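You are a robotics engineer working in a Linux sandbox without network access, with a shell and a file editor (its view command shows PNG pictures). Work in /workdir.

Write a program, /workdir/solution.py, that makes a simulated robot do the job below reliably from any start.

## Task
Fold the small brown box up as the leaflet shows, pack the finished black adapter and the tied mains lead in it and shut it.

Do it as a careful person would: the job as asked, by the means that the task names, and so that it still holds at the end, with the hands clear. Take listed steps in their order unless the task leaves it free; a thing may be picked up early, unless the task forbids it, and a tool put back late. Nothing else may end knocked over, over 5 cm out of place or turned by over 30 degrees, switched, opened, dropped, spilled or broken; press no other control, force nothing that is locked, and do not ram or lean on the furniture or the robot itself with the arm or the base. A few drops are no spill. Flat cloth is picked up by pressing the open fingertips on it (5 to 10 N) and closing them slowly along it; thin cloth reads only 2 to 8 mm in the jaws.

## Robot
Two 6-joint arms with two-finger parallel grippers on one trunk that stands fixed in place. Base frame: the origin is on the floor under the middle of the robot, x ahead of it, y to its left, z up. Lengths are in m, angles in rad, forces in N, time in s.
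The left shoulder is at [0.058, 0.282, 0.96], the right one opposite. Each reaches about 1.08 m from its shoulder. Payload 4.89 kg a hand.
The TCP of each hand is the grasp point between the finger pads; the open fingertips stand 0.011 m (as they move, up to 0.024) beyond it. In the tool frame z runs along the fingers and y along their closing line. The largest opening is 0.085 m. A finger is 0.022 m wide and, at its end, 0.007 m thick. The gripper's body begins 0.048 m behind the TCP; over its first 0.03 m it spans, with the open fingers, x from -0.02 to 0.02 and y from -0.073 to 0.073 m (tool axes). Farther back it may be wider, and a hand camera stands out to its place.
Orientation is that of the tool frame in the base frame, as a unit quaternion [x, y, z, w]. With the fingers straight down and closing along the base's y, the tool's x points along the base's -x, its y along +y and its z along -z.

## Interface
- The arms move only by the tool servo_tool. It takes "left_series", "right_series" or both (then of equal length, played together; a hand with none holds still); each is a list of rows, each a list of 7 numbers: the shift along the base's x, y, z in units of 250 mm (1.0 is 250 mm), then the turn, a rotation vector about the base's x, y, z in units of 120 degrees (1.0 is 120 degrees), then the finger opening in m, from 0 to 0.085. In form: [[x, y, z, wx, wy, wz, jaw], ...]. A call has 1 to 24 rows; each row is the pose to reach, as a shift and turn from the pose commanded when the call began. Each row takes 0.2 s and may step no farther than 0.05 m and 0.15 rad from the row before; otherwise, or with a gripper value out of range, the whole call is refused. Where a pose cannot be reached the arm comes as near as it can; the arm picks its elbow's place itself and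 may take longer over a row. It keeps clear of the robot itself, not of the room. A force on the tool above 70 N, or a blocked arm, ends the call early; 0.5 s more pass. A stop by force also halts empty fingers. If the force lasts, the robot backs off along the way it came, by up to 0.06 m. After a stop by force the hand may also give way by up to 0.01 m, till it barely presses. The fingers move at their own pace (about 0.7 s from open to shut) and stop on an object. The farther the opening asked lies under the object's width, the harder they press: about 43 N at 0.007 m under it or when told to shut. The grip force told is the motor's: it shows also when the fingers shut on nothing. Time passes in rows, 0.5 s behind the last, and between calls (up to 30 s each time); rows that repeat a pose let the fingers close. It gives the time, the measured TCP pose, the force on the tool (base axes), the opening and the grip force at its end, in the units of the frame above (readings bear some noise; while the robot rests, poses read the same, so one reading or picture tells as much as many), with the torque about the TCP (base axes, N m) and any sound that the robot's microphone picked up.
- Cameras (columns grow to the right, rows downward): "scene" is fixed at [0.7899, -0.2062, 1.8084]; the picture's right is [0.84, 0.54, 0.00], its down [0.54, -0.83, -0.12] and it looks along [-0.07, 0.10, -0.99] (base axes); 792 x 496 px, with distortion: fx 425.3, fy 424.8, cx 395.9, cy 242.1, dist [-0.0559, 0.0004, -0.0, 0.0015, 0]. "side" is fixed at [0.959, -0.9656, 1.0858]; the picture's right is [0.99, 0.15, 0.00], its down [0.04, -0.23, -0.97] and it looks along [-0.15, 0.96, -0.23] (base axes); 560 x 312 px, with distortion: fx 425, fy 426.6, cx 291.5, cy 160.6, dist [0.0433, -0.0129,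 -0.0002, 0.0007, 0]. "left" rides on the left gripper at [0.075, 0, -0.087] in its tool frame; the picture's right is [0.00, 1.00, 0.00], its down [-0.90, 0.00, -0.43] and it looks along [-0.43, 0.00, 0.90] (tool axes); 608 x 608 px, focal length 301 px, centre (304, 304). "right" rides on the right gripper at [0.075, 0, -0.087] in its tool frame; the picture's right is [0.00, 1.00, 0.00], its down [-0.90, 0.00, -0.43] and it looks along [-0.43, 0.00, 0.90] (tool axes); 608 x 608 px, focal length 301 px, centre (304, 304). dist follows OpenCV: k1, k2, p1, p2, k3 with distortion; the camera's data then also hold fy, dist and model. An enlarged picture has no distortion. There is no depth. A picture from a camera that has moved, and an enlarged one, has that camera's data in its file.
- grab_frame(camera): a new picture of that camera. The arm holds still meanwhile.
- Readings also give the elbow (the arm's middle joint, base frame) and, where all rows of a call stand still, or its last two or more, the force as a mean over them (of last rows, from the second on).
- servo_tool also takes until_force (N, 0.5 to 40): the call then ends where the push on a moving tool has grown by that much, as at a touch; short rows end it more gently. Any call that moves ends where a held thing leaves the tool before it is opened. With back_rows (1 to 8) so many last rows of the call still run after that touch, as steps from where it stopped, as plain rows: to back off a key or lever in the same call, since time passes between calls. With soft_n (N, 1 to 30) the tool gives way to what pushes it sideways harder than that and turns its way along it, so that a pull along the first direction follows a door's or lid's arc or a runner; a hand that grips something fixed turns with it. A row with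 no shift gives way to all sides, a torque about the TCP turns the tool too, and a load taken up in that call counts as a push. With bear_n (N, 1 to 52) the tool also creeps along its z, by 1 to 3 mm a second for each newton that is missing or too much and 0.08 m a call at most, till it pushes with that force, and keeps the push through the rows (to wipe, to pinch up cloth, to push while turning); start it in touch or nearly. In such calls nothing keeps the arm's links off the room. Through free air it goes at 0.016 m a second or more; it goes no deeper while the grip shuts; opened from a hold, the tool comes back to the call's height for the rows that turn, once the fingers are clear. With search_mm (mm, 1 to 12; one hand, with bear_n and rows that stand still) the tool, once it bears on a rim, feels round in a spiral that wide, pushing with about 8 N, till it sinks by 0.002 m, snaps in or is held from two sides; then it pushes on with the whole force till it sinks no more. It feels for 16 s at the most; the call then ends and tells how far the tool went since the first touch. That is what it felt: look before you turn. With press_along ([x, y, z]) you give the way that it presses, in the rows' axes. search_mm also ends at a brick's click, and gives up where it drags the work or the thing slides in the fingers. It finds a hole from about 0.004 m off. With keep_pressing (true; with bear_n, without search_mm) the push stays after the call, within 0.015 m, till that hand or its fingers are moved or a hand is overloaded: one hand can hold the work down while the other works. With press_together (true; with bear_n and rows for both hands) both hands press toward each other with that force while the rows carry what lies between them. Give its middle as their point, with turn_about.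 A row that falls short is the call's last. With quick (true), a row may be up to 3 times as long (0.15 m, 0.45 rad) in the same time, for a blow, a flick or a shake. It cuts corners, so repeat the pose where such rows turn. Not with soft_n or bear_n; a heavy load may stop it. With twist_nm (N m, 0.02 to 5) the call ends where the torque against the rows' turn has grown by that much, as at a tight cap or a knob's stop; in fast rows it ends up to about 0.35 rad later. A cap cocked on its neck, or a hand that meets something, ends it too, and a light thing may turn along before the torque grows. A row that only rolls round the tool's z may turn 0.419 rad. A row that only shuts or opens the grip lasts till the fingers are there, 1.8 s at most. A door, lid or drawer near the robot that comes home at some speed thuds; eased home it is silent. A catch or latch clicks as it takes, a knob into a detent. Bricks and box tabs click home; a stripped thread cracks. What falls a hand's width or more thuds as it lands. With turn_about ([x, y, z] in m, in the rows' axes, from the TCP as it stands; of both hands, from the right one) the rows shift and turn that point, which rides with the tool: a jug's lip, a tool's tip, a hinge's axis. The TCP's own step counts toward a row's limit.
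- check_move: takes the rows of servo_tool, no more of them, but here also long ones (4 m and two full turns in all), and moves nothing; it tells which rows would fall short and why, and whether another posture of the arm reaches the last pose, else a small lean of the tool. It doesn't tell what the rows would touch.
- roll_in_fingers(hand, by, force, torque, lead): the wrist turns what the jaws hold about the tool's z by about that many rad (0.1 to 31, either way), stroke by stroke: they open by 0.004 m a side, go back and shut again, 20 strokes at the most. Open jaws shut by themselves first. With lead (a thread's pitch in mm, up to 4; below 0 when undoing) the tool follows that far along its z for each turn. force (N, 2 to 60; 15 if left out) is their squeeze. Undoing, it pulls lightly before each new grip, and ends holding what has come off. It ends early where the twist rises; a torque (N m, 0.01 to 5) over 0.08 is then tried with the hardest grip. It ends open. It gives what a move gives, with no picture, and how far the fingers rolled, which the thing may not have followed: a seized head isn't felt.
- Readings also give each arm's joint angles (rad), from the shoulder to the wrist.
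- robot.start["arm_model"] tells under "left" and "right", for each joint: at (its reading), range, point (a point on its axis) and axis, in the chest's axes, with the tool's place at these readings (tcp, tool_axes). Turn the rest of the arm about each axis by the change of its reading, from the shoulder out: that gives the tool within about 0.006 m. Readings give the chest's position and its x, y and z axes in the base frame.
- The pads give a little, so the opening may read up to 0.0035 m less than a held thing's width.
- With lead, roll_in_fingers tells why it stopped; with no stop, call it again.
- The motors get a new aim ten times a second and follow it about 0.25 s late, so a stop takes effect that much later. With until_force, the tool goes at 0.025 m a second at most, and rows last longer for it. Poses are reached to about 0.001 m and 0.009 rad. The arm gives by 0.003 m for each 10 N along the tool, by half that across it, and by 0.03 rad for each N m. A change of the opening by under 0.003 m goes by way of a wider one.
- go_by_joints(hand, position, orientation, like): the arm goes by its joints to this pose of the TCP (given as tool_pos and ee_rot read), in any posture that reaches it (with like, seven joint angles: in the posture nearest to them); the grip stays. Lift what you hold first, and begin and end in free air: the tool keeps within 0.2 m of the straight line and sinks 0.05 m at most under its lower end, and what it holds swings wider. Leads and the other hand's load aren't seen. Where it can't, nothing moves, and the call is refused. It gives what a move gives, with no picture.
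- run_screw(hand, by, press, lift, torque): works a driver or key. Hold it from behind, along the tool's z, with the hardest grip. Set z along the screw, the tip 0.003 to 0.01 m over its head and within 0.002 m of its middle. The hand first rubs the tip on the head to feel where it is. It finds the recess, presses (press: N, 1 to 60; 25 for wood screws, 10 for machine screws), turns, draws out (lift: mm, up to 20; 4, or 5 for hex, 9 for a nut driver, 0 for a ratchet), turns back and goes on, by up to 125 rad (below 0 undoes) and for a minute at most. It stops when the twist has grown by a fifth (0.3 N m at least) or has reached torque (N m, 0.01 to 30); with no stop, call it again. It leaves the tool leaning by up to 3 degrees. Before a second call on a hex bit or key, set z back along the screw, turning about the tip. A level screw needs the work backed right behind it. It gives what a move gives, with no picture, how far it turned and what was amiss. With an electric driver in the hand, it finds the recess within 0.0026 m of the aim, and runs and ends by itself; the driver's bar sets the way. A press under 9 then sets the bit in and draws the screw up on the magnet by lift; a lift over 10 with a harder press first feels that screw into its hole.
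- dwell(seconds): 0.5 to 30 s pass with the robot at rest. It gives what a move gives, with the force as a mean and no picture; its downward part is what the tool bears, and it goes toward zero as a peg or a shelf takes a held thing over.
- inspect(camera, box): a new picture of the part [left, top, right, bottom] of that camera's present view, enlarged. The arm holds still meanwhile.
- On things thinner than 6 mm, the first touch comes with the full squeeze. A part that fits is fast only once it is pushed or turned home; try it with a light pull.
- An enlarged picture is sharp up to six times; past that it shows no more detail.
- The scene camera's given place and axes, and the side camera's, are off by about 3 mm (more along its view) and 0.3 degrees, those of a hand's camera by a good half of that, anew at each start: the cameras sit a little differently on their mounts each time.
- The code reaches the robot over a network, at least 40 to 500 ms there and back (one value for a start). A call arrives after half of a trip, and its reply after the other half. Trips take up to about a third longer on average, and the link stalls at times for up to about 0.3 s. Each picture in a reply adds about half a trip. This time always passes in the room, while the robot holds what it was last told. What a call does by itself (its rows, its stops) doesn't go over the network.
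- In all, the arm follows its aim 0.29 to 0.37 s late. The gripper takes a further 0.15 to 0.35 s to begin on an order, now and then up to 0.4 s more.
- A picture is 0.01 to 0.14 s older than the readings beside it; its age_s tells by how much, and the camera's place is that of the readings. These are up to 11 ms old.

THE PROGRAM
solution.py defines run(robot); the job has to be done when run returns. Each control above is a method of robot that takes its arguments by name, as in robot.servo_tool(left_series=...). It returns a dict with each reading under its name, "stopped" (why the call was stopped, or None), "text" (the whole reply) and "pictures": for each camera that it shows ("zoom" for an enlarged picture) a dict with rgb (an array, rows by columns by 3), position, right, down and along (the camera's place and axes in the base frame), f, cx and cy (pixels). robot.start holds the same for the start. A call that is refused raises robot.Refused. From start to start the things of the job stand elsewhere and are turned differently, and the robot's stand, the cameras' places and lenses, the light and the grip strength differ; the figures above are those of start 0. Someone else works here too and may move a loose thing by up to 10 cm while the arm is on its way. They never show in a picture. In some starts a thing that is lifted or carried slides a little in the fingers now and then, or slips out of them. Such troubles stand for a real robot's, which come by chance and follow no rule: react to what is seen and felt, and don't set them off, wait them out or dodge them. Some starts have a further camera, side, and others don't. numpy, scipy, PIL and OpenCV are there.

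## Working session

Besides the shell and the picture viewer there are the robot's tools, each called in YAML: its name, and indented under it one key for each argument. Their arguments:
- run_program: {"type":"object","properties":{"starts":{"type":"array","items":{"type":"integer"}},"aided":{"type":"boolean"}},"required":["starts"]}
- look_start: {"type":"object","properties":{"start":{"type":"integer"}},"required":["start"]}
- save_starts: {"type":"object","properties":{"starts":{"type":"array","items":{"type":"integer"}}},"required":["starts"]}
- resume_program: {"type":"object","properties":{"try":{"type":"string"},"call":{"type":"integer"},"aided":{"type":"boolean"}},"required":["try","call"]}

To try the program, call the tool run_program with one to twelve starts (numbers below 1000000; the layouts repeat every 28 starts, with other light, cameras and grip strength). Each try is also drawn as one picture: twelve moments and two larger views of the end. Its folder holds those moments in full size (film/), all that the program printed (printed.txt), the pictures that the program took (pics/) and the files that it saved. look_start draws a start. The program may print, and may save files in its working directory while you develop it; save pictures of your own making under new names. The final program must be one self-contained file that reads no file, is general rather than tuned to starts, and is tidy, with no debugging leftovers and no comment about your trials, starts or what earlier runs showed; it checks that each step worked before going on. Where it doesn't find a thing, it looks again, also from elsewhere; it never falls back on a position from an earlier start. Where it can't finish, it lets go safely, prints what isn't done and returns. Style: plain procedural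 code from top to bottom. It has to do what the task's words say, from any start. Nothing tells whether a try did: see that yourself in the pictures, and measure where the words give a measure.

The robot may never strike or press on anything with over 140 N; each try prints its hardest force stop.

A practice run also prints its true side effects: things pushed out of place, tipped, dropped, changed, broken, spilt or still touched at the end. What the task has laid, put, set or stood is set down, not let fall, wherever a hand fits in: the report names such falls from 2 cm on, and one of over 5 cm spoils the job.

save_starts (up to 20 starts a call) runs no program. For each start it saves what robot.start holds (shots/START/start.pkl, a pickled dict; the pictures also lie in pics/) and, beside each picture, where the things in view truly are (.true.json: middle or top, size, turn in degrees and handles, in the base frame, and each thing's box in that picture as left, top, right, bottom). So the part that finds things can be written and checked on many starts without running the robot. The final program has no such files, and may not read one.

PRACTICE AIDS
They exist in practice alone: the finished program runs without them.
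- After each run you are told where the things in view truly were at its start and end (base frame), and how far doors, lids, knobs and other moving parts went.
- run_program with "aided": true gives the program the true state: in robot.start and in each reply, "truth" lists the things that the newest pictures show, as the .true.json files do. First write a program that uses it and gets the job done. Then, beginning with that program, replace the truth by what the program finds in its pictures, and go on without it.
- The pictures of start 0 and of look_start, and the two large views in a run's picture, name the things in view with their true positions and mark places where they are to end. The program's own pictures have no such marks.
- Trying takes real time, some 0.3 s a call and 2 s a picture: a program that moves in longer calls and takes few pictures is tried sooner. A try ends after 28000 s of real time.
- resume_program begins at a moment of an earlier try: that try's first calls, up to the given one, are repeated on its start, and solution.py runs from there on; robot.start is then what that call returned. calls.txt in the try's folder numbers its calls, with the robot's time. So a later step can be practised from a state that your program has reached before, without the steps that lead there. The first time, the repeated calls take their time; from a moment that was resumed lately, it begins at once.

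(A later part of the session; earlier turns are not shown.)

```bash
cd /workdir && cat parts/40_vision.py parts/50_survey.py
```

```text
# ---------------------------------------------------------------- pictures

USUAL_BENCH_HEIGHT = 740.0  # only where the search begins; the height is then measured
BENCH_LENGTH = 916.0
ROWS_ABOVE_FINGERS = 325
BETWEEN_OPEN_FINGERS = np.s_[ROWS_ABOVE_FINGERS:440, 210:398]
CAMERA_MOUNT = shift(75, 0, -87) @ turn("y", -25.5) @ turn("z", 90)
BALL = np.array([(*polar(np.cos(rise), angle), np.sin(rise))
                 for rise in (-1.2, -0.6, 0, 0.6, 1.2) for angle in range(0, 360, 30)])


def make_view(camera, picture):
    """A picture with its camera's frame, its brown parts, and the parts that no arm hides."""
    frame = np.eye(4)
    frame[:3] = np.array([picture["right"], picture["down"], picture["along"],
                          np.multiply(picture["position"], 1000)]).T
    if camera in HANDS:
        frame = measured_pose(camera)[0] @ CAMERA_MOUNT
    rgb = picture["rgb"].astype(np.float32)
    red, green, blue = np.moveaxis(cv2.GaussianBlur(rgb, (0, 0), 0.7), 2, 0)
    view = SimpleNamespace(
        camera=camera, frame=frame, rgb=rgb, warmth=red - blue, tint=(red - blue) / (red + blue + 20),
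        focal=np.array([picture["f"], picture.get("fy", picture["f"])]),
        centre=np.array([picture["cx"], picture["cy"]]) - 0.5,
        distortion=picture.get("dist", np.zeros(5)), free=np.ones(rgb.shape[:2], np.uint8))
    view.brown = ((view.tint > 0.085) & (red > green)).astype(np.uint8)
    for hand in HANDS:
        if hand == camera:
            view.free[ROWS_ABOVE_FINGERS:] = 0
            view.free[BETWEEN_OPEN_FINGERS] = measured_pose(hand)[1] > 80
            continue
        for sphere in arm_shape(hand, measured_pose(hand))[0]:
            shell = sphere[:3] + (sphere[3] + 6) * BALL
            if carry(np.linalg.inv(frame), shell)[:, 2].min() > 20:
                paint(view.free, cv2.convexHull(project(view, shell).astype(np.float32))[:, 0], 0)
    return view


def look(camera):
    return make_view(camera, job.robot.grab_frame(camera=camera)["pictures"][camera])


def project(view, points):
    local = carry(np.linalg.inv(view.frame @ job.mount_error[view.camera]), points)
    x, y = np.moveaxis(local[..., :2] / np.maximum(local[..., 2:], 1), -1, 0)
    k1, k2, p1, p2, _ = view.distortion
    square = np.minimum(x * x + y * y, 2)
    gain = 1 + k1 * square + k2 * square ** 2
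    bent = np.stack([x * gain + 2 * p1 * x * y + p2 * (square + 2 * x * x),
                     y * gain + 2 * p2 * x * y + p1 * (square + 2 * y * y)], axis=-1)
    return bent * view.focal + view.centre


def paint(image, polygon, value):
    cv2.fillPoly(image, [np.round(polygon.clip(-9999, 9999) * 16).astype(np.int32)], value, shift=4)


def sample(image, pixels):
    return cv2.remap(image.astype(np.float32), pixels.astype(np.float32), None, cv2.INTER_LINEAR)


def grid(x0, x1, y0, y1, cell):
    """Points of a frame's plane; rows run along y, columns along x."""
    return lifted(np.dstack(np.meshgrid(np.arange(x0, x1, cell), np.arange(y0, y1, cell))), 0)


def from_above(views, images, points):
    """The mean of what the views show at some points, and whether any of them shows each."""
    total = weight = 0
    for view, image in zip(views, images):
        pixels = project(view, points)
        shown = sample(view.free, pixels) > 0.99
        total, weight = total + sample(image, pixels) * shown, weight + shown
    return (total / np.maximum(weight, 1)).astype(np.float32), weight > 0


def best_match(image, points, patches, yaws):
    """Where the edges of some (polygon, shade) patches fit a top view best: the score, the frame."""
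    cell, fine = points[0, 1, 0] - points[0, 0, 0], 6
    half = int(max(np.linalg.norm(polygon, axis=1).max() for polygon, _ in patches) / cell) + 4
    slopes = np.array(np.gradient(cv2.GaussianBlur(image, (0, 0), 1)))
    slopes /= np.hypot(ndimage.maximum_filter(np.hypot(*slopes), 3), 0.08)
    best = (-1.0, None)
    for yaw in yaws:
        pattern = np.zeros((2 * half * fine + 1,) * 2, np.float32)
        for polygon, shade in patches:
            paint(pattern, (polygon @ turn("z", -yaw)[:2, :2] / cell + half) * fine, shade)
        edges = np.array(np.gradient(cv2.GaussianBlur(pattern, (0, 0), 0.6 * fine)[::fine, ::fine]))
        score = sum(cv2.filter2D(slope, -1, edge, borderType=cv2.BORDER_CONSTANT)
                    for slope, edge in zip(slopes, edges)) / np.hypot(*edges).sum()
        if score.max() > best[0]:
            best = score.max(), shift(*points.reshape(-1, 3)[score.argmax()]) @ turn("z", yaw)
    return best


# ---------------------------------------------------------------- finding the box

def search_blank(views):
    """The rough frame of the flat blank, wherever it lies around the robot."""
    plane, points = shift(z=USUAL_BENCH_HEIGHT), grid(-200, 1500, -1300, 1300, 6)
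    brown, shown = from_above(views, [view.brown for view in views], carry(plane, points))
    brown[~shown] = 0.3
    footprint = [(outline * 0.985, 1) for _, _, outline in PANELS.values()]
    return plane @ best_match(brown, points, footprint, range(0, 360, 4))[1]


def silhouette(view, box, angles):
    mask = np.zeros(view.free.shape, np.uint8)
    for outline in panel_outlines(box, angles):
        paint(mask, project(view, outline), 1)
    return mask


def match_edges(view, box, angles, reach):
    """Pair points on the box's expected outline with the card's edges in a picture."""
    numbers, points, directions = FINE_RIM

    def shown(flat_points):
        return project(view, folded(box, angles, numbers, flat_points))

    pixels = shown(points)
    normals = (shown(points + directions) - pixels)[:, ::-1] * (1, -1)
    normals /= np.linalg.norm(normals, axis=1, keepdims=True) + 1e-9
    probes = pixels[:, None] + normals[:, None] * np.array([-5, -2.5, 2.5, 5])[:, None]
    outward = sample(silhouette(view, box, angles), probes) @ (0.5, 0.5, -0.5, -0.5)
    sought = (abs(outward) > 0.95) & (sample(view.free, probes).min(axis=1) > 0.99)
    normals *= np.sign(outward)[:, None]
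    outer_face = np.sign(((shown(points + (0, 0, 1)) - pixels) * normals).sum(axis=1))
    points = points + np.outer(outer_face, (0, 0, CARD / 2))
    pixels = shown(points)
    steps = np.arange(-reach - 2, reach + 2.01, 0.25)
    rays = pixels[:, None] + normals[:, None] * steps[:, None]
    fall = -ndimage.gaussian_filter1d(sample(view.warmth, rays), 3, order=1, mode="nearest") * 4
    fall *= sample(view.brown, rays + 3 * normals[:, None]) < 0.5
    offsets = steps[fall.argmax(axis=1)]
    found = sought & (fall.max(axis=1) > 4) & (abs(offsets) <= reach)
    return SimpleNamespace(view=view, sought=sought.sum(), numbers=numbers[found], points=points[found],
                           normals=normals[found], pixels=(pixels + normals * offsets[:, None])[found])


def fit_box(views, box, angles, free_height=False, calibrate=False):
    """Refine the box's frame and its folds' angles on its outline, with the cameras' mounts if asked.

    Gives the share of the outline that agrees, the frame and the angles."""
    cameras = sorted({view.camera for view in views}) if calibrate else []

    def changed(values):
        place, bends, errors = np.split(values, (4, 4 + len(angles)))
        for camera, error in zip(cameras, errors.reshape(-1, 6)):
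            error = error * (1 if camera in HANDS else 2)
            job.mount_error[camera] = shift(*error[:3] * 1.7) @ turn_by_vector(error[3:] * 0.17)
        return (box @ placed(*place[:3], place[3] * free_height),
                {name: angle + 2 * bend for (name, angle), bend in zip(angles.items(), bends)})

    def misses(values):
        state = changed(values)
        return np.concatenate([((project(match.view, folded(*state, match.numbers, match.points))
                                 - match.pixels) * match.normals).sum(axis=1) for match in matches])

    def costs(values):
        miss = misses(values)
        return np.r_[miss / (1 + (4 * miss / reach) ** 2) ** 0.4, values[:4] / 100, values[4:]]

    values = np.zeros(4 + len(angles) + 6 * len(cameras))
    for reach in (10, 5, 2.5):
        matches = [match_edges(view, *changed(values), reach) for view in views]
        values = least_squares(costs, values, max_nfev=15, xtol=1e-3).x
    return (abs(misses(values)) < 1.5).sum() / max(sum(match.sought for match in matches), 60), *changed(values)


def misfit(views, box, angles):
    """In how many pixels the box's silhouette and the brown of the views differ."""
    return sum(np.count_nonzero((silhouette(view, box, angles) ^ view.brown) & view.free) for view in views)


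def estimate_fold(views, box, angles, panel):
    """The angle of one fold that fits the views best; in doubt, the one expected."""
    expected = angles.get(panel, 0)
    return min([expected, *range(-60 if panel.endswith("ear") else 0, 121, 6)],
               key=lambda angle: misfit(views, box, {**angles, panel: angle}) + 4 * abs(angle - expected))


def search_moved_box(views, box, angles):
    """The rough frame of a box that has been moved, by ever finer trials around the best one so far."""
    for size in (100, 50, 50, 25, 25, 12, 12, 6, 3):
        box = min((box @ placed(*np.multiply(trial, (size, size, size / 3))) for trial in product((0, -1, 1), repeat=3)),
                  key=lambda frame: misfit(views, frame, angles))
    return box


# ---------------------------------------------------------------- finding the bench and the leaflet

def strongest_line(points, weights, headings, lowest, highest):
    """The line that gathers the most weight: its length, its normal's heading, its distance."""
    lines = []
    for angle in headings:
        sums, edges = np.histogram(points @ polar(1, angle), np.arange(lowest, highest, 2.0), weights=weights)
        sums = ndimage.gaussian_filter1d(sums, 1.2)
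        lines.append((sums.max(), angle, edges[sums.argmax()] + 1))
    return max(lines)


def find_bench(views):
    """Find the bench by its thin brown rim, and the foot of the leaflet on it."""
    middle = shift(*carry(job.box, (0, BLANK_MIDDLE, 0)))
    plane = grid(-750, 750, -750, 750, 2.5)
    light, shown = from_above(views, [view.rgb.min(axis=2) for view in views], carry(middle, plane))
    tint, _ = from_above(views, [view.tint for view in views], carry(middle, plane))
    blank = np.zeros(shown.shape, np.uint8)
    for outline in panel_outlines(np.linalg.inv(middle) @ job.box, {}):
        paint(blank, (outline[:, :2] + 750) / 2.5, 1)
    usable = ndimage.binary_erosion(shown & (blank == 0), iterations=3)

    rim = np.minimum(cv2.morphologyEx(tint, cv2.MORPH_TOPHAT, np.ones((7, 7))) * 10, 1) * usable
    spots, weights = plane[rim > 0.3][:, :2], rim[rim > 0.3]
    length, yaw, front = strongest_line(spots, weights, np.arange(-75, 75, 0.25), -270, -20)
    job.bench = middle @ turn("z", yaw) @ shift(front)
    inside = abs(spots @ polar(1, yaw) - front - 250) < 230
    ends = [strongest_line(spots[inside], weights[inside], [yaw + 90], *span)
            for span in ((-720, -260), (260, 720))]
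    clearer_end = max(ends)[2]
    job.bench = job.bench @ shift(y=clearer_end - np.sign(clearer_end) * BENCH_LENGTH / 2)

    rise = np.dstack(np.gradient(cv2.GaussianBlur(light, (0, 0), 1))[::-1]) @ polar(1, yaw) * usable
    spots = carry(np.linalg.inv(job.bench) @ middle, plane[rise > 10])[:, :2]
    width, yaw, depth = strongest_line(spots, rise[rise > 10] / 20, np.arange(-15, 15, 0.5), 300, 440)
    along = spots[abs(spots @ polar(1, yaw) - depth) < 3] @ polar(1, yaw + 90)
    centres = np.arange(-250, 250, 5)
    counts = (abs(along - centres[:, None]) < LEAFLET_WIDTH / 2).sum(axis=1)
    job.leaflet = job.bench @ turn("z", yaw) @ shift(depth, centres[counts >= counts.max() - 2].mean())
    return min(length / 2, max(ends)[0], width) > 25


# ---------------------------------------------------------------- finding the adapter and the lead

# A thing's frame has its origin under the place where it is gripped, and x along its length.
# Its lane is the span of y in the box in which its middle is to end.
# Its marks are the light and dark patches that it shows from above, at the height marks_at.
THINGS = {
    "adapter": SimpleNamespace(
        ends=(-71, 52), width=58, height=47, grip_width=58, grip_height=14, lane=(-25, -8), marks_at=38.5,
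        marks=[(rectangle(-52, 52, -28, 28), -0.12), (rectangle(-41, 33, -26, -7), -0.25),
               (np.array([(-8, -27), (2.5, -27), (-0.9, 28), (-4.7, 28)]), 0.25),
               (rectangle(4.5, 43, -2, 26), 0.8)]),
    "lead": SimpleNamespace(
        ends=(-68, 54), width=28, height=30, grip_width=22, grip_height=7, lane=(24, 50), marks_at=20,
        marks=[(rectangle(-52, -18, -14, 14), -0.8), (rectangle(-18, 41, -11, 11), -0.8),
               (rectangle(41, 54, -7, 7), -0.8), (rectangle(2, 6, -11, 11), 3.0),
               (rectangle(-67, -52, -11, -8), 0.8), (rectangle(-67, -52, 8, 11), 0.8)]),
}
CARD_SHADE = 0.2  # all that is brown counts as this light, so that the box's shadows make no marks


def search_thing(name, view, points, yaws):
    """How well a thing's marks are seen among some points of the bench, and its frame."""
    thing = THINGS[name]
    places = carry(job.bench, points + (0, 0, thing.marks_at))
    light, shown = from_above([view], [cv2.GaussianBlur(view.rgb.mean(axis=2), (0, 0), 0.6)], places)
    depth, aside, _ = np.moveaxis(carry(np.linalg.inv(job.leaflet), places), 2, 0)
    shown &= (points[..., 0] > 0) & ((depth < -12) | (abs(aside) > LEAFLET_WIDTH / 2 + 15))
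    if name == "lead" and "adapter" in job.things:
        along, across, _ = np.moveaxis(carry(np.linalg.inv(job.things["adapter"]), places), 2, 0)
        shown &= (abs(along) > 60) | (abs(across) > 36)
    if not shown.any():
        return 0.0, None
    shade = np.log((light + 5) / (np.median(light[shown]) + 5)).clip(-1.2, 1.2) * shown
    shade += from_above([view], [view.brown], places)[0] * shown * (CARD_SHADE - shade)
    score, frame = best_match(shade, points, thing.marks, yaws)
    return score, job.bench @ frame


# ---------------------------------------------------------------- looking the bench over

# Places to look from: depth on the bench, distance from its middle, roll away from the robot.
LOOKOUTS = [(225, 220, 0), (290, 330, 0), (160, 130, 0), (160, 350, 0), (290, 130, 0)]
CALIBRATION_LOOKOUTS = [(200, 150, 100), (225, 150, -45), LOOKOUTS[0]]
LOOKOUT_HEIGHT = 330.0


def lookout_pose(hand, depth, aside, roll, height=LOOKOUT_HEIGHT):
    """A hand's pose at a lookout, or as near to it as the arm has room for."""
    side = LEFTWARD[hand]
    offsets = sorted(product((0, -30, 30, -60, 60, -90), (0, -40, 40, -80, -120, -170, -220)), key=np.linalg.norm)
    poses = (hand_pose(job.bench, (depth + deeper, side * max(aside + wider, 110), height), 180 - side * roll, jaw=85)
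             for deeper, wider in offsets)
    return first_with_room(poses, lambda pose: room_for(hand, [pose]), 20)[0]


def look_from(*lookout):
    for _ in range(2):
        try:
            travel({hand: lookout_pose(hand, *lookout) for hand in HANDS})
            break
        except ShortOfAim:
            let_go()
    return [look(hand) for hand in HANDS]


def resting_pose(hand, other_poses):
    """A pose for an idle hand that leaves the other arm room."""
    poses = (lookout_pose(hand, depth, aside, 0) for aside in (220, 330, 450) for depth in (225, 130, 310))
    return first_with_room(poses, lambda pose: room_for(OTHER[hand], other_poses, pose),
                           min(30, room_for(OTHER[hand], other_poses)))[0]


def locate_box(views, panels=()):
    """Measure the box's place and its folds, the panels named being in doubt; tells whether it was seen."""
    agreement, box, _ = fit_box(views, job.box, job.angles)
    if agreement < 0.7:
        found = search_moved_box(views, job.box, job.angles)
        box = max((agreement, box), fit_box(views, found, job.angles), key=lambda fit: fit[0])[1]
    angles = dict(job.angles)
    for panel in panels:
        angles[panel] = estimate_fold(views, box, angles, panel)
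    agreement, box, angles = fit_box(views, box, angles)
    if agreement > 0.65:
        job.box, job.angles = box, angles
    return agreement > 0.65


def is_over_floor(frame):
    x, y, _ = within(job.box, frame)
    return abs(x) < 86 and abs(y) < 62


def sight_thing(name, views, near=None, span=100, cell=2.5, twist=180):
    """The best sighting (score, frame) of a thing: within a span and a twist of a frame, or anywhere."""
    points, yaw = grid(-40, 500, -580, 560, cell), 0
    if near is not None:
        x, y, yaw = within(job.bench, near)
        points = grid(x - span, x + span, y - span, y + span, cell)
    yaws = yaw + np.arange(-twist, twist, 2 * cell)
    return max((search_thing(name, view, points, yaws) for view in views), key=lambda sighting: sighting[0])


def grip_pose(name, frame, camera):
    return hand_pose(frame, (0, 0, THINGS[name].grip_height), camera, jaw=THINGS[name].grip_width)


def hands_by_nearness(frame):
    return HANDS if within(job.bench, frame)[1] > 0 else HANDS[::-1]


def look_closely(name, hand, frame):
    """Look for a thing under a hand that hovers over it; tells whether it is there."""
    score, frame = sight_thing(name, [look(hand)], frame, 160, 1.5, 60 if is_over_floor(frame) else 180)
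    if score > 0.39:
        job.things[name] = frame
    return score > 0.39


def hover_pose(grip):
    return with_jaw(raised(grip, 100), 85)


def hover_and_look(name, frame):
    """Bring a hand over the place where a thing should be, and look; tells whether it is there."""
    hovers = [(hand, hover_pose(grip_pose(name, frame, camera)))
              for hand in hands_by_nearness(frame) for camera in (0, 180, 90, 270)]
    (hand, hover), room = first_with_room(hovers, lambda choice: room_for(choice[0], choice[1:]), 15)
    if room < 0:
        return False
    with suppress(ShortOfAim):
        travel({hand: hover, OTHER[hand]: resting_pose(OTHER[hand], [hover])})
    return look_closely(name, hand, frame)


def locate_thing(name, views):
    """Find a loose thing where it last was, else anywhere; a doubtful sighting gets a close look."""
    last = job.things.pop(name, None)
    if last is not None:
        score, frame = sight_thing(name, views, last)
        if score > 0.33 and np.linalg.norm((frame - last)[:2, 3]) < 22:
            job.things[name] = last
            return True
    score, frame = sight_thing(name, views)
    if score > 0.5:
        job.things[name] = frame
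    elif score > 0.33:
        hover_and_look(name, frame)
    return name in job.things


def survey(panels=(), things=THINGS):
    """Find the box and the loose things, from one lookout after another."""
    box_seen, missing = False, [name for name in things if name not in job.packed]
    for number, lookout in enumerate(LOOKOUTS):
        views = look_from(*lookout)
        box_seen = box_seen or locate_box(views, panels)
        if number and missing:
            views.append(look("scene"))
        missing = [name for name in missing if not locate_thing(name, views)]
        if box_seen and not missing:
            return
    if not box_seen:
        raise Setback("the box was not found")


def find_workplace():
    """Find the blank, the bench and the leaflet; where the arms hide them, move the arms and look again."""
    for inward, sideways in ((0, 0), (100, 120), (0, -200)):
        if inward or sideways:
            follow({hand: [(shift(-inward, LEFTWARD[hand] * sideways, 60) @ job.aim[hand][0], 85)] for hand in HANDS})
        views = [look(camera) for camera in ("scene", *HANDS)]
        agreement, job.box, _ = fit_box(views, search_blank(views), {}, free_height=True, calibrate=True)
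        if agreement > 0.7 and find_bench(views[:1]):
            return
    raise Setback("the blank and the bench were not found")


def feel_bench_height():
    """Touch the middle of the blank, and correct the heights that the pictures gave."""
    poses = [(hand, hand_pose(job.box, (0, BLANK_MIDDLE, CARD), job.near)) for hand in HANDS]
    hand, pose = max(poses, key=lambda choice: room_for(choice[0], choice[1:]))
    travel({hand: pose, OTHER[hand]: resting_pose(OTHER[hand], [pose])})
    error = lower_until_touch(hand, pose, 4, 15)
    if abs(error) > 12:
        raise Setback("the blank was not felt where it was seen")
    job.box, job.bench, job.leaflet = (shift(z=error) @ frame for frame in (job.box, job.bench, job.leaflet))


def calibrate_hand_cameras():
    """Find how the cameras sit on the hands, from views of the flat blank at several rolls."""
    for _ in range(3):
        views = [view for lookout in CALIBRATION_LOOKOUTS for view in look_from(*lookout)]
        locate_box(views[-2:])
        agreement, box, _ = fit_box(views, job.box, {}, calibrate=True)
        if agreement > 0.8:
            job.box = box
            return
    raise Setback("the views of the blank don't agree")
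```

```bash
cd /workdir && cat parts/60_folding.py parts/70_carrying.py
```

```text
# ---------------------------------------------------------------- folding
# A "way" to do a step names the working hand, the poses that need room (the first is where it
# begins), and the pose in which the other hand holds the box down. Creases spring back to about
# six tenths of the angle at which they were held, so each is folded well beyond its place.

FRONT, BACK = -1, 1
SETTING_TIME = 10


def way_to(end, poses, hold, **details):
    """A way in which the hand at that end of the box works."""
    return SimpleNamespace(hand=job.hand_at[end], poses=poses, hold=hold, **details)


def hold_pose(box, end, y, lean=40, camera=None):
    """Closed fingertips on the box's middle line, the wrist leaning to the hand's own end."""
    return hand_pose(box, (0, y, CARD + 4), job.near if camera is None else camera, lean, 90 * end)


def hold_in_tray(box):
    return hold_pose(box, FRONT, 0, 20, camera=-90)


def take_places(way):
    """Bring the working hand over its start, and hold the box down with the other."""
    holder = OTHER[way.hand]
    travel({way.hand: way.poses[0], holder: way.hold})
    if abs(lower_until_touch(holder, way.hold, 5, 8)) > 4:
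        raise Setback("the holding hand did not come down on flat card")
    move(holder, raised(job.aim[holder], -7), step=4)


def edge_pose(hinge, camera, angle, radius, lean=0.0, rise=0.0, overhang=0.0):
    """Closed fingers whose inner side is on an arc about a hinge, at their tips or so far short of them.

    The camera is at 0 (outward) or 180."""
    out, high = polar(radius, angle)
    frame, jaw = hand_pose(hinge, (out, 0, high + rise), camera, lean, corner=polar(-HALF_FINGER, camera))
    return frame @ shift(z=overhang), jaw


def reach_of(panel):
    _, hinge, outline = PANELS[panel]
    return carry(np.linalg.inv(hinge), lifted(outline, 0))[:, 0].max()


def scoop_poses(hinge, camera, reach, lean):
    return [edge_pose(hinge, camera, 0, reach + 8), edge_pose(hinge, camera, 0, reach + 8, rise=90),
            edge_pose(hinge, camera, 28, reach, lean)]


def scoop(hand, hinge, camera, reach, first_lift, lean):
    """Get the fingertips under a flat panel: lift it by its edge, let it settle ajar, and slip in below.

    Where the fingers lean far, the panels that it hangs on ride up with it."""
    arc = partial(edge_pose, hinge, camera)
    move(hand, *[arc(0, reach + 8, -2, height) for height in (12, 6, 3)], rest=2)
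    take_aim(hand)
    radius = reach - 2
    move(hand, *[arc(0, reach + 6, -2, -0.3)] * 2, arc(0, radius, -2, -0.6), step=3)
    for _ in range(4):
        outward, _, upward = force_on(hand) @ hinge[:3, :3]
        push = outward - 0.7 * max(upward, 0)
        if push > 4:
            break
        radius -= min(2, (6 - push) / 2.5)
        move(hand, arc(0, radius, -2, -0.6))
    move(hand, *[arc(angle, radius, max(angle - 36, -2), -0.8)
                 for angle in (2, 6, *range(12, first_lift, 8), first_lift)])
    move(hand, arc(0, reach + 2, 0, 26), arc(0, reach + 4, 0, 12), arc(0, reach + 3, 0, 1), rest=1)
    low = np.degrees(7.3 / radius)
    move(hand, *[arc(angle, radius + 1.5, lean * share, overhang=6.5)
                 for angle, share in ((low, 0), (low, 0), (low + 1, 0), (13, 0.2), (18, 0.5), (25, 0.8), (32, 1), (40, 1))],
         arc(46, reach - 10, lean), arc(55, reach - 14, lean))


def ways_to_fold(panel, box):
    if panel.endswith("side"):
        stances = [(end, end * along, -45 * end, 40) for along in (10, 40) for end in (FRONT, BACK)]
    elif panel.endswith("wing"):
        stances = [(BACK, 0, 150, 30), (FRONT, 0, 226, 35)]
    else:
        stances = [(BACK, 0, 150, 30)]
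    for (end, along, held_at, lean), camera in product(stances, (180, 0)):
        hinge = box @ shift(y=along) @ PANELS[panel][1]
        poses = scoop_poses(hinge, camera, reach_of(panel), 10) + [edge_pose(hinge, camera, 160, 40)]
        yield way_to(end, poses, hold_pose(box, -end, held_at, lean), hinge=hinge, camera=camera)


def fold_up(panel, farthest, way):
    """Raise a flat panel, and keep it bent over till its crease has set."""
    arc, radius = partial(edge_pose, way.hinge, way.camera), reach_of(panel) - 14
    take_places(way)
    scoop(way.hand, way.hinge, way.camera, reach_of(panel), first_lift=34, lean=10)
    move(way.hand, arc(65, radius, 8), arc(75, radius, 5), arc(85, radius, 2),
         *[arc(angle, radius, 0, 1.2) for angle in (*range(100, farthest, 12), farthest)])
    wait(SETTING_TIME)
    move(way.hand, *[arc(angle, radius) for angle in range(farthest - 15, 55, -18)], arc(55, radius, 0, 55))


def fork_pose(box, side, end, camera, angle, jaw=2.5, lean=3.0, outward=0.0):
    """The fingers astride an ear that is turned in by an angle; side and end are +1 or -1."""
    ear = box @ shift(side * (86 + outward), end * 60, CARD / 2) @ turn("y", side * lean) @ turn("z", side * end * angle)
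    return hand_pose(ear, (0, end * 38, 30), camera, jaw=jaw)


def ways_to_turn_ear(side, end, box):
    for (worker, held_at), camera in product(((end, -45 * end), (-end, 165 * end)), (90, 270)):
        fork = partial(fork_pose, box, side, end, camera)
        poses = [fork(0, 60, outward=12), raised(fork(0, 60, outward=12), 60), *map(fork, range(15, 151, 15))]
        yield way_to(worker, poses, hold_pose(box, -worker, held_at), fork=fork)


def turn_ear(way):
    """Take an ear loosely between the fingers, and keep it bent inward till its crease has set."""
    hand, fork = way.hand, way.fork
    take_places(way)
    if lower_until_touch(hand, way.poses[0], 6, 0) > 5:
        raise Setback("a finger came down on the ear")
    move(hand, fork(0, 40, outward=8), fork(0, 20, outward=4), fork(0), rest=1)
    move(hand, *[fork(angle) for angle in np.linspace(0, 150, 22)[1:]])
    wait(SETTING_TIME)
    move(hand, *[fork(angle) for angle in np.linspace(150, 96, 10)[1:]], fork(96, lean=-2), rest=1)
    move(hand, fork(96, 24, lean=-2), rest=2)
    move(hand, raised(job.aim[hand], 60))


def front_pose(box, angle, radius):
    """Closed fingers behind the front wall, on an arc about its foot."""
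    return edge_pose(box @ PANELS["front wall"][1] @ shift(0.8), 0, angle, radius, 40)


def ways_to_raise_front_wall(box):
    poses = scoop_poses(box @ PANELS["inner wall"][1], 0, reach_of("inner wall"), 32)
    yield way_to(FRONT, poses + [front_pose(box, 94, 80), front_pose(box, 20, 130)], hold_pose(box, BACK, 45))


def raise_front_wall(way):
    arc = partial(front_pose, job.box)
    take_places(way)
    scoop(way.hand, job.box @ PANELS["inner wall"][1], 0, reach_of("inner wall"), first_lift=46, lean=32)
    move(way.hand, *[arc(angle, 96) for angle in range(30, 65, 8)], arc(70, 88), arc(78, 82), arc(86, 80), arc(94, 80))
    wait(5)
    move(way.hand, arc(70, 80), arc(45, 84), arc(20, 130))


def roll_pose(box, camera, y, z, lean, jaw):
    """Open fingers that lean to the front, with the lower pad's tip at y and z."""
    return hand_pose(box, (0, y, z), camera, lean, -90, jaw, corner=(0, polar(jaw / 2, camera)[0]))


def clamp_pose(box, camera, z, lean, jaw=4.5):
    """The fingers astride the doubled front wall; as they lean along it, the palm comes down on its top."""
    return hand_pose(box, (*np.add(polar(lean / 2, camera), (0, -60.2)), z), camera, lean, camera + 180, jaw)


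def ways_to_roll_front_wall(box):
    for camera in (job.near + 180, job.near):
        roll, clamp = partial(roll_pose, box, camera), partial(clamp_pose, box, camera)
        poses = [roll(-180, 36, 60, 30), roll(-120, 36, 60, 30), roll(-63, 9, 0, 27),
                 clamp(12, 22), clamp(14, 45), clamp(80, 45)]
        yield way_to(FRONT, poses, hold_pose(box, BACK, 45), roll=roll, clamp=clamp)


def roll_front_wall(way):
    """Roll the front wall's inner half over the ears, and press its tabs into the floor."""
    hand, roll, clamp = way.hand, way.roll, way.clamp
    job.clicked = False
    take_places(way)
    move(hand, way.poses[0])
    move(hand, roll(-120, 36, 60, 30), roll(-85, 44, 60, 30), roll(-63, 48, 60, 30), step=15)
    move(hand, *[roll(-63, z, lean, jaw) for z, lean, jaw in
                 ((47, 40, 30), (44, 25, 34), (38, 12, 38), (28, 0, 38), (22, 0, 34), (15, 0, 30), (9, 0, 26))],
         step=4, rest=1)
    move(hand, *[roll(-63 + (spread - jaw) / 2, 9.5, 0, jaw) for jaw, spread
                 in ((18, 22), (12, 19), (6, 15), (0, 11), (0, 7), (0, 6))], rest=3)
    move(hand, *[clamp(10, 0)] * 3, clamp(11, 15), clamp(13, 30), clamp(17, 45), rest=2)
    move(hand, clamp(4, 45), step=2, rest=3)
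    move(hand, *[clamp(17, 45)] * 2, *[clamp(17, 45, 22)] * 3, clamp(80, 45, 22))
    if not job.clicked:
        raise Setback("the tabs did not click into the floor")


def lid_pose(box, angle, radius, lean=40.0):
    """Closed fingers behind the back wall and the lid, on an arc about the back wall's foot."""
    return edge_pose(box @ PANELS["back wall"][1] @ shift(0.8), 0, angle, radius, lean)


def ways_to_raise_back_wall(box):
    poses = scoop_poses(box @ PANELS["flap"][1], 0, reach_of("flap"), 32)
    poses += [lid_pose(box, 12, 195, 35), lid_pose(box, 100, 197, 30), lid_pose(box, 28, 240)]
    yield way_to(BACK, poses, hold_in_tray(box))


def raise_back_wall(way):
    """Lift the lid's far end on a circle, so that the back wall comes up against the ears."""
    arc = partial(lid_pose, job.box)
    take_places(way)
    scoop(way.hand, job.box @ PANELS["flap"][1], 0, reach_of("flap"), first_lift=46, lean=32)
    move(way.hand, arc(12, 194, 35), arc(20, 195), arc(28, 196), arc(36, 197), arc(45, 197),
         *[arc(angle, 197, 30) for angle in (55, 65, 75, 85, 92, 98, 104)])
    move(way.hand, *[arc(angle, 197) for angle in (90, 75, 60, 45, 35, 28)], arc(28, 240))


def ways_to_lay_lid_back(box):
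    for camera in (job.near, job.near + 180):
        poses = [hand_pose(box @ shift(y=62.2) @ turn("x", angle) @ shift(y=90) @ turn("x", -angle),
                           (0, 0, 1), camera, 10, 90) for angle in (60, 45, 30, 20, 10, 5, 0)]
        yield way_to(BACK, poses, hold_in_tray(box))


def lay_lid_back(way):
    """Lay the lid on the bench again, where its wings and its flap can be creased."""
    take_places(way)
    move(way.hand, *way.poses, step=12)
    wait(SETTING_TIME)
    move(way.hand, *way.poses[::-2])


def flap_pose(box, camera, angle, jaw, up_the_flap=25):
    """The fingers astride the raised flap, with the back wall and the lid lifted by an angle."""
    out, high = polar(up_the_flap, 73)
    return hand_pose(box @ shift(0, 62.2, CARD / 2) @ turn("x", angle), (0, 173.2 + out, high), camera, 17, 90, jaw)


def closing_pose(box, angle):
    """Closed fingers on the outside of the lid, which is bent over the upright back wall by an angle."""
    return hand_pose(box, carry(shift(0, 62.2, 56.75) @ turn("x", angle), (0, 0.75, 76)), 90, 35, 90,
                     corner=(-HALF_FINGER, 0))


def lifting_poses(box):
    """From behind the half-raised lid to under it, and on till the back wall stands upright."""
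    under = [(10, 220, 20), (3.5, 190, 26), (4, 165, 26)]
    upward = [(angle, 156) for angle in (8, 15, 25, 35, 45, 55)] + [(65, 150), (75, 142), (83, 136)]
    return [lid_pose(box, *place) for place in under + upward] + [closing_pose(box, 0)]


def ways_to_stand_lid_up(box):
    for camera in (job.near, job.near + 180):
        flap = partial(flap_pose, box, camera)
        poses = [flap(3, 40, 70), flap(3, 40), flap(50, 25), lid_pose(box, 33, 272, 20), *lifting_poses(box)[::3]]
        yield way_to(BACK, poses, hold_in_tray(box), flap=flap)


def stand_lid_up(way):
    """Lift the lid by its flap till the fingers fit under it, and then push it upright."""
    hand, flap = way.hand, way.flap
    take_places(way)
    move(hand, flap(3, 40, 70), flap(3, 40), step=20)
    move(hand, flap(3, 2.5), rest=3)
    move(hand, *[flap(angle, 2.5) for angle in range(8, 51, 7)], rest=8)
    move(hand, flap(50, 25), rest=4)
    move(hand, lid_pose(job.box, 33, 272, 20), *lifting_poses(job.box))
    move(hand, *lifting_poses(job.box)[::-1])


def guide_pose(box, y, z):
    """Closed fingers ahead of the front wall, with their upper tip edge at y and z."""
    return hand_pose(box, (0, y, z), -90, 35, -90, corner=(-HALF_FINGER, 0))


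def ways_to_shut(box):
    yield way_to(BACK, [*lifting_poses(box)[::3], closing_pose(box, 70)], guide_pose(box, -52, 75))


def tuck_flap_in(closer, guider, tilt):
    """Hold the lid at a tilt, push its flap back over the front wall, and lower it; tells whether it went in."""
    lid, guide = partial(closing_pose, job.box), partial(guide_pose, job.box)
    move(closer, lid(tilt))
    move(guider, guide(-90, 58), guide(-95, 85), guide(-84, 104), guide(-68, 98), guide(-57, 88), guide(-49, 81))
    follow({closer: [lid(angle) for angle in np.linspace(tilt, 70, 7)[1:]],
            guider: [guide(-49, 80), guide(-49, 78), guide(-50, 76.5), guide(-51.5, 75), guide(-52.5, 74),
                     guide(-54, 74), guide(-70, 74), guide(-110, 90)]})
    return force_on(closer)[2] < 7


def shut_lid(way):
    """Bend the lid over, the other hand keeping the box from sliding and then steering the flap."""
    closer, guider = way.hand, OTHER[way.hand]
    lid, guide = partial(closing_pose, job.box), partial(guide_pose, job.box)
    travel({closer: way.poses[0], guider: guide(-80, 45)})
    follow({closer: way.poses[:1], guider: [guide(-80, 45), guide(-64, 45)]}, step=25)
    move(closer, *lifting_poses(job.box), *[lid(angle) for angle in range(6, 47, 8)])
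    for tilt in (58, 56, 54):
        if tuck_flap_in(closer, guider, tilt):
            break
    else:
        raise Setback("the flap did not go in behind the front wall")
    move(closer, lid(76), lid(83), step=4)
    wait(3)
    move(closer, raised(lid(83), 12), raised(lid(83), 50))
    wait(SETTING_TIME)


# ---------------------------------------------------------------- carrying the adapter and the lead

def ways_to_carry(name, places):
    """The ways to take a thing from where it lies to one of some places."""
    if name not in job.things:
        return
    for place, hand, camera in product(places, hands_by_nearness(job.things[name]), (0, 180)):
        grip, put = grip_pose(name, job.things[name], camera), grip_pose(name, place, camera)
        yield SimpleNamespace(hand=hand, poses=[hover_pose(grip), with_jaw(grip, grip[1] + 25), put, hover_pose(put)],
                              hold=None, grip=grip, put=put)


def rake_nearer(name, distance):
    """Reach over a thing with leaning fingers, and draw it toward the shoulder."""
    frame = job.things[name]
    hand = hands_by_nearness(frame)[0]
    line = shift(*frame[:3, 3]) @ turn("z", heading(job.shoulder[hand] - frame[:3, 3]))
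    along, across = np.abs(polar(1, within(line, frame)[2]))
    behind = -1 / max(along / THINGS[name].ends[1], 2 * across / THINGS[name].width)
    rakes = ([hand_pose(line, (x, 0, 17), camera, lean, jaw=25) for x in (behind - gap, behind + distance)]
             for gap in (50, 35, 20) for lean in (25, 35, 45, 55) for camera in (165, 195))
    start, end = choose(SimpleNamespace(hand=hand, poses=poses, hold=None) for poses in rakes).poses
    travel({hand: start, OTHER[hand]: resting_pose(OTHER[hand], [start, end])})
    move(hand, raised(end, lower_until_touch(hand, start, 4, 0) + 1), step=12)
    move(hand, (shift(*-20 * line[:3, 0]) @ job.aim[hand][0], 25))


def draw_within_reach(name):
    """See to it that an upright hand can reach a thing."""
    for _ in range(3):
        if name not in job.things:
            raise Setback(f"the {name} was not found")
        room = max(map(room_of, ways_to_carry(name, [job.things[name]])))
        if room > 5 or is_over_floor(job.things[name]):
            return
        rake_nearer(name, 10 - room)
        survey()
    raise Setback(f"the {name} could not be drawn within reach")


def pick_up(name, places):
    """Grip a thing so that it can be put at one of some places; gives the way chosen."""
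    for _ in range(4):
        way = choose(ways_to_carry(name, places))
        hand, hover = way.hand, way.poses[0]
        travel({hand: hover, OTHER[hand]: resting_pose(OTHER[hand], way.poses)})
        if not look_closely(name, hand, job.things.pop(name)):
            raise Setback(f"the {name} is no longer where it was")
        way = choose(ways_to_carry(name, places))
        if (way.hand == hand and np.linalg.norm((way.grip[0] - hover[0])[:2, 3]) < 20
                and np.linalg.norm(turn_between(way.grip[0], hover[0])) < 20):
            break
    else:
        raise Setback(f"the {name} keeps changing its place")
    grip = way.poses[1]
    move(hand, with_jaw(hover_pose(grip), grip[1]), raised(grip, 85 if is_over_floor(grip[0]) else 50))
    height = lower_until_touch(hand, grip, 6, 0)
    if height > 6 and not is_over_floor(grip[0]):
        raise Setback(f"the fingers met something on their way down to the {name}")
    move(hand, with_jaw(raised(grip, height + 4 if height > 6 else 0), 0), rest=4)
    if abs(measured_pose(hand)[1] - THINGS[name].width) > 7:
        raise Setback(f"the fingers did not close on the {name}")
    job.load = name
    return way


def set_down(hand, put):
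    """Carry the load over a pose, lower it till it stands, and open; tells whether it got down there.

    It may have slid down in the fingers, and then stands that much sooner."""
    travel({hand: with_jaw(put, 0)})
    thing = THINGS[job.load]
    if lower_until_touch(hand, with_jaw(put, 0), 4, 4) > thing.height - thing.grip_height:
        return False
    job.load = None
    set_jaw(hand, put[1] + 7)
    move(hand, (job.aim[hand][0] @ shift(z=-75), job.aim[hand][1]), step=20)
    return True


def take_to(name, places):
    """Move a thing to one of some places; if it meets something there, put it back."""
    way = pick_up(name, places)
    if not set_down(way.hand, way.put):
        set_down(way.hand, way.grip)
        raise Setback(f"the {name} met something on its way down")
    job.things[name] = way.put[0] @ np.linalg.inv(way.grip[0]) @ job.things[name]


def places_in_box(name, box):
    """The adapter goes in the middle and is then slid forward; the lead is leant in behind it."""
    lane = shift(0, 4, CARD) if name == "adapter" else shift(0, 37, CARD + 2) @ turn("x", -14)
    return [box @ lane @ turn("z", yaw) @ shift(-sum(THINGS[name].ends) / 2) for yaw in (0, 180)]


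def ways_to_pack(name, box):
    """The nearer hand needs room only at the box, since it can draw the thing within its reach."""
    for way in ways_to_carry(name, places_in_box(name, box)):
        if way.hand == hands_by_nearness(job.things[name])[0]:
            del way.poses[:2]
        yield way


def middle_in_box(name):
    """Where a thing's middle is in the box frame, and how far it is turned from lengthwise."""
    x, y, yaw = within(job.box, job.things[name] @ shift(sum(THINGS[name].ends) / 2))
    return x, y, wrap(yaw, 180)


def lies_in_lane(name, foremost, hindmost):
    """Whether a thing lies along the box between two depths, clear of where the wings come down."""
    x, y, yaw = middle_in_box(name)
    return abs(x) < 19 and foremost < y < hindmost and abs(yaw) < 14


def slide_adapter_forward():
    x = within(job.box, job.things["adapter"])[0]
    way = choose(SimpleNamespace(hand=hand, hold=None, poses=[hand_pose(job.box, (x, y, z), camera)
                                                              for y, z in ((48, 24), (22, 24), (26, 95), (48, 150))])
                 for hand, camera in product((job.hand_at[FRONT], job.hand_at[BACK]), (job.near, job.near + 180)))
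    travel({way.hand: way.poses[0], OTHER[way.hand]: resting_pose(OTHER[way.hand], way.poses)})
    if lower_until_touch(way.hand, way.poses[0], 5, 0) > 6:
        raise Setback("the fingers found no gap behind the adapter")
    move(way.hand, way.poses[1], step=5)
    move(way.hand, way.poses[2])


def pack(name, _way):
    """Put a thing in the box, unless it is there already, and look whether it lies where it should."""
    if name == "lead" or not lies_in_lane(name, -25, 12):
        take_to(name, places_in_box(name, job.box))
        survey(things=())
    if name == "adapter" and lies_in_lane(name, -25, 12):
        slide_adapter_forward()
    if hover_and_look(name, job.things[name]) and lies_in_lane(name, *THINGS[name].lane):
        job.packed.add(name)
```

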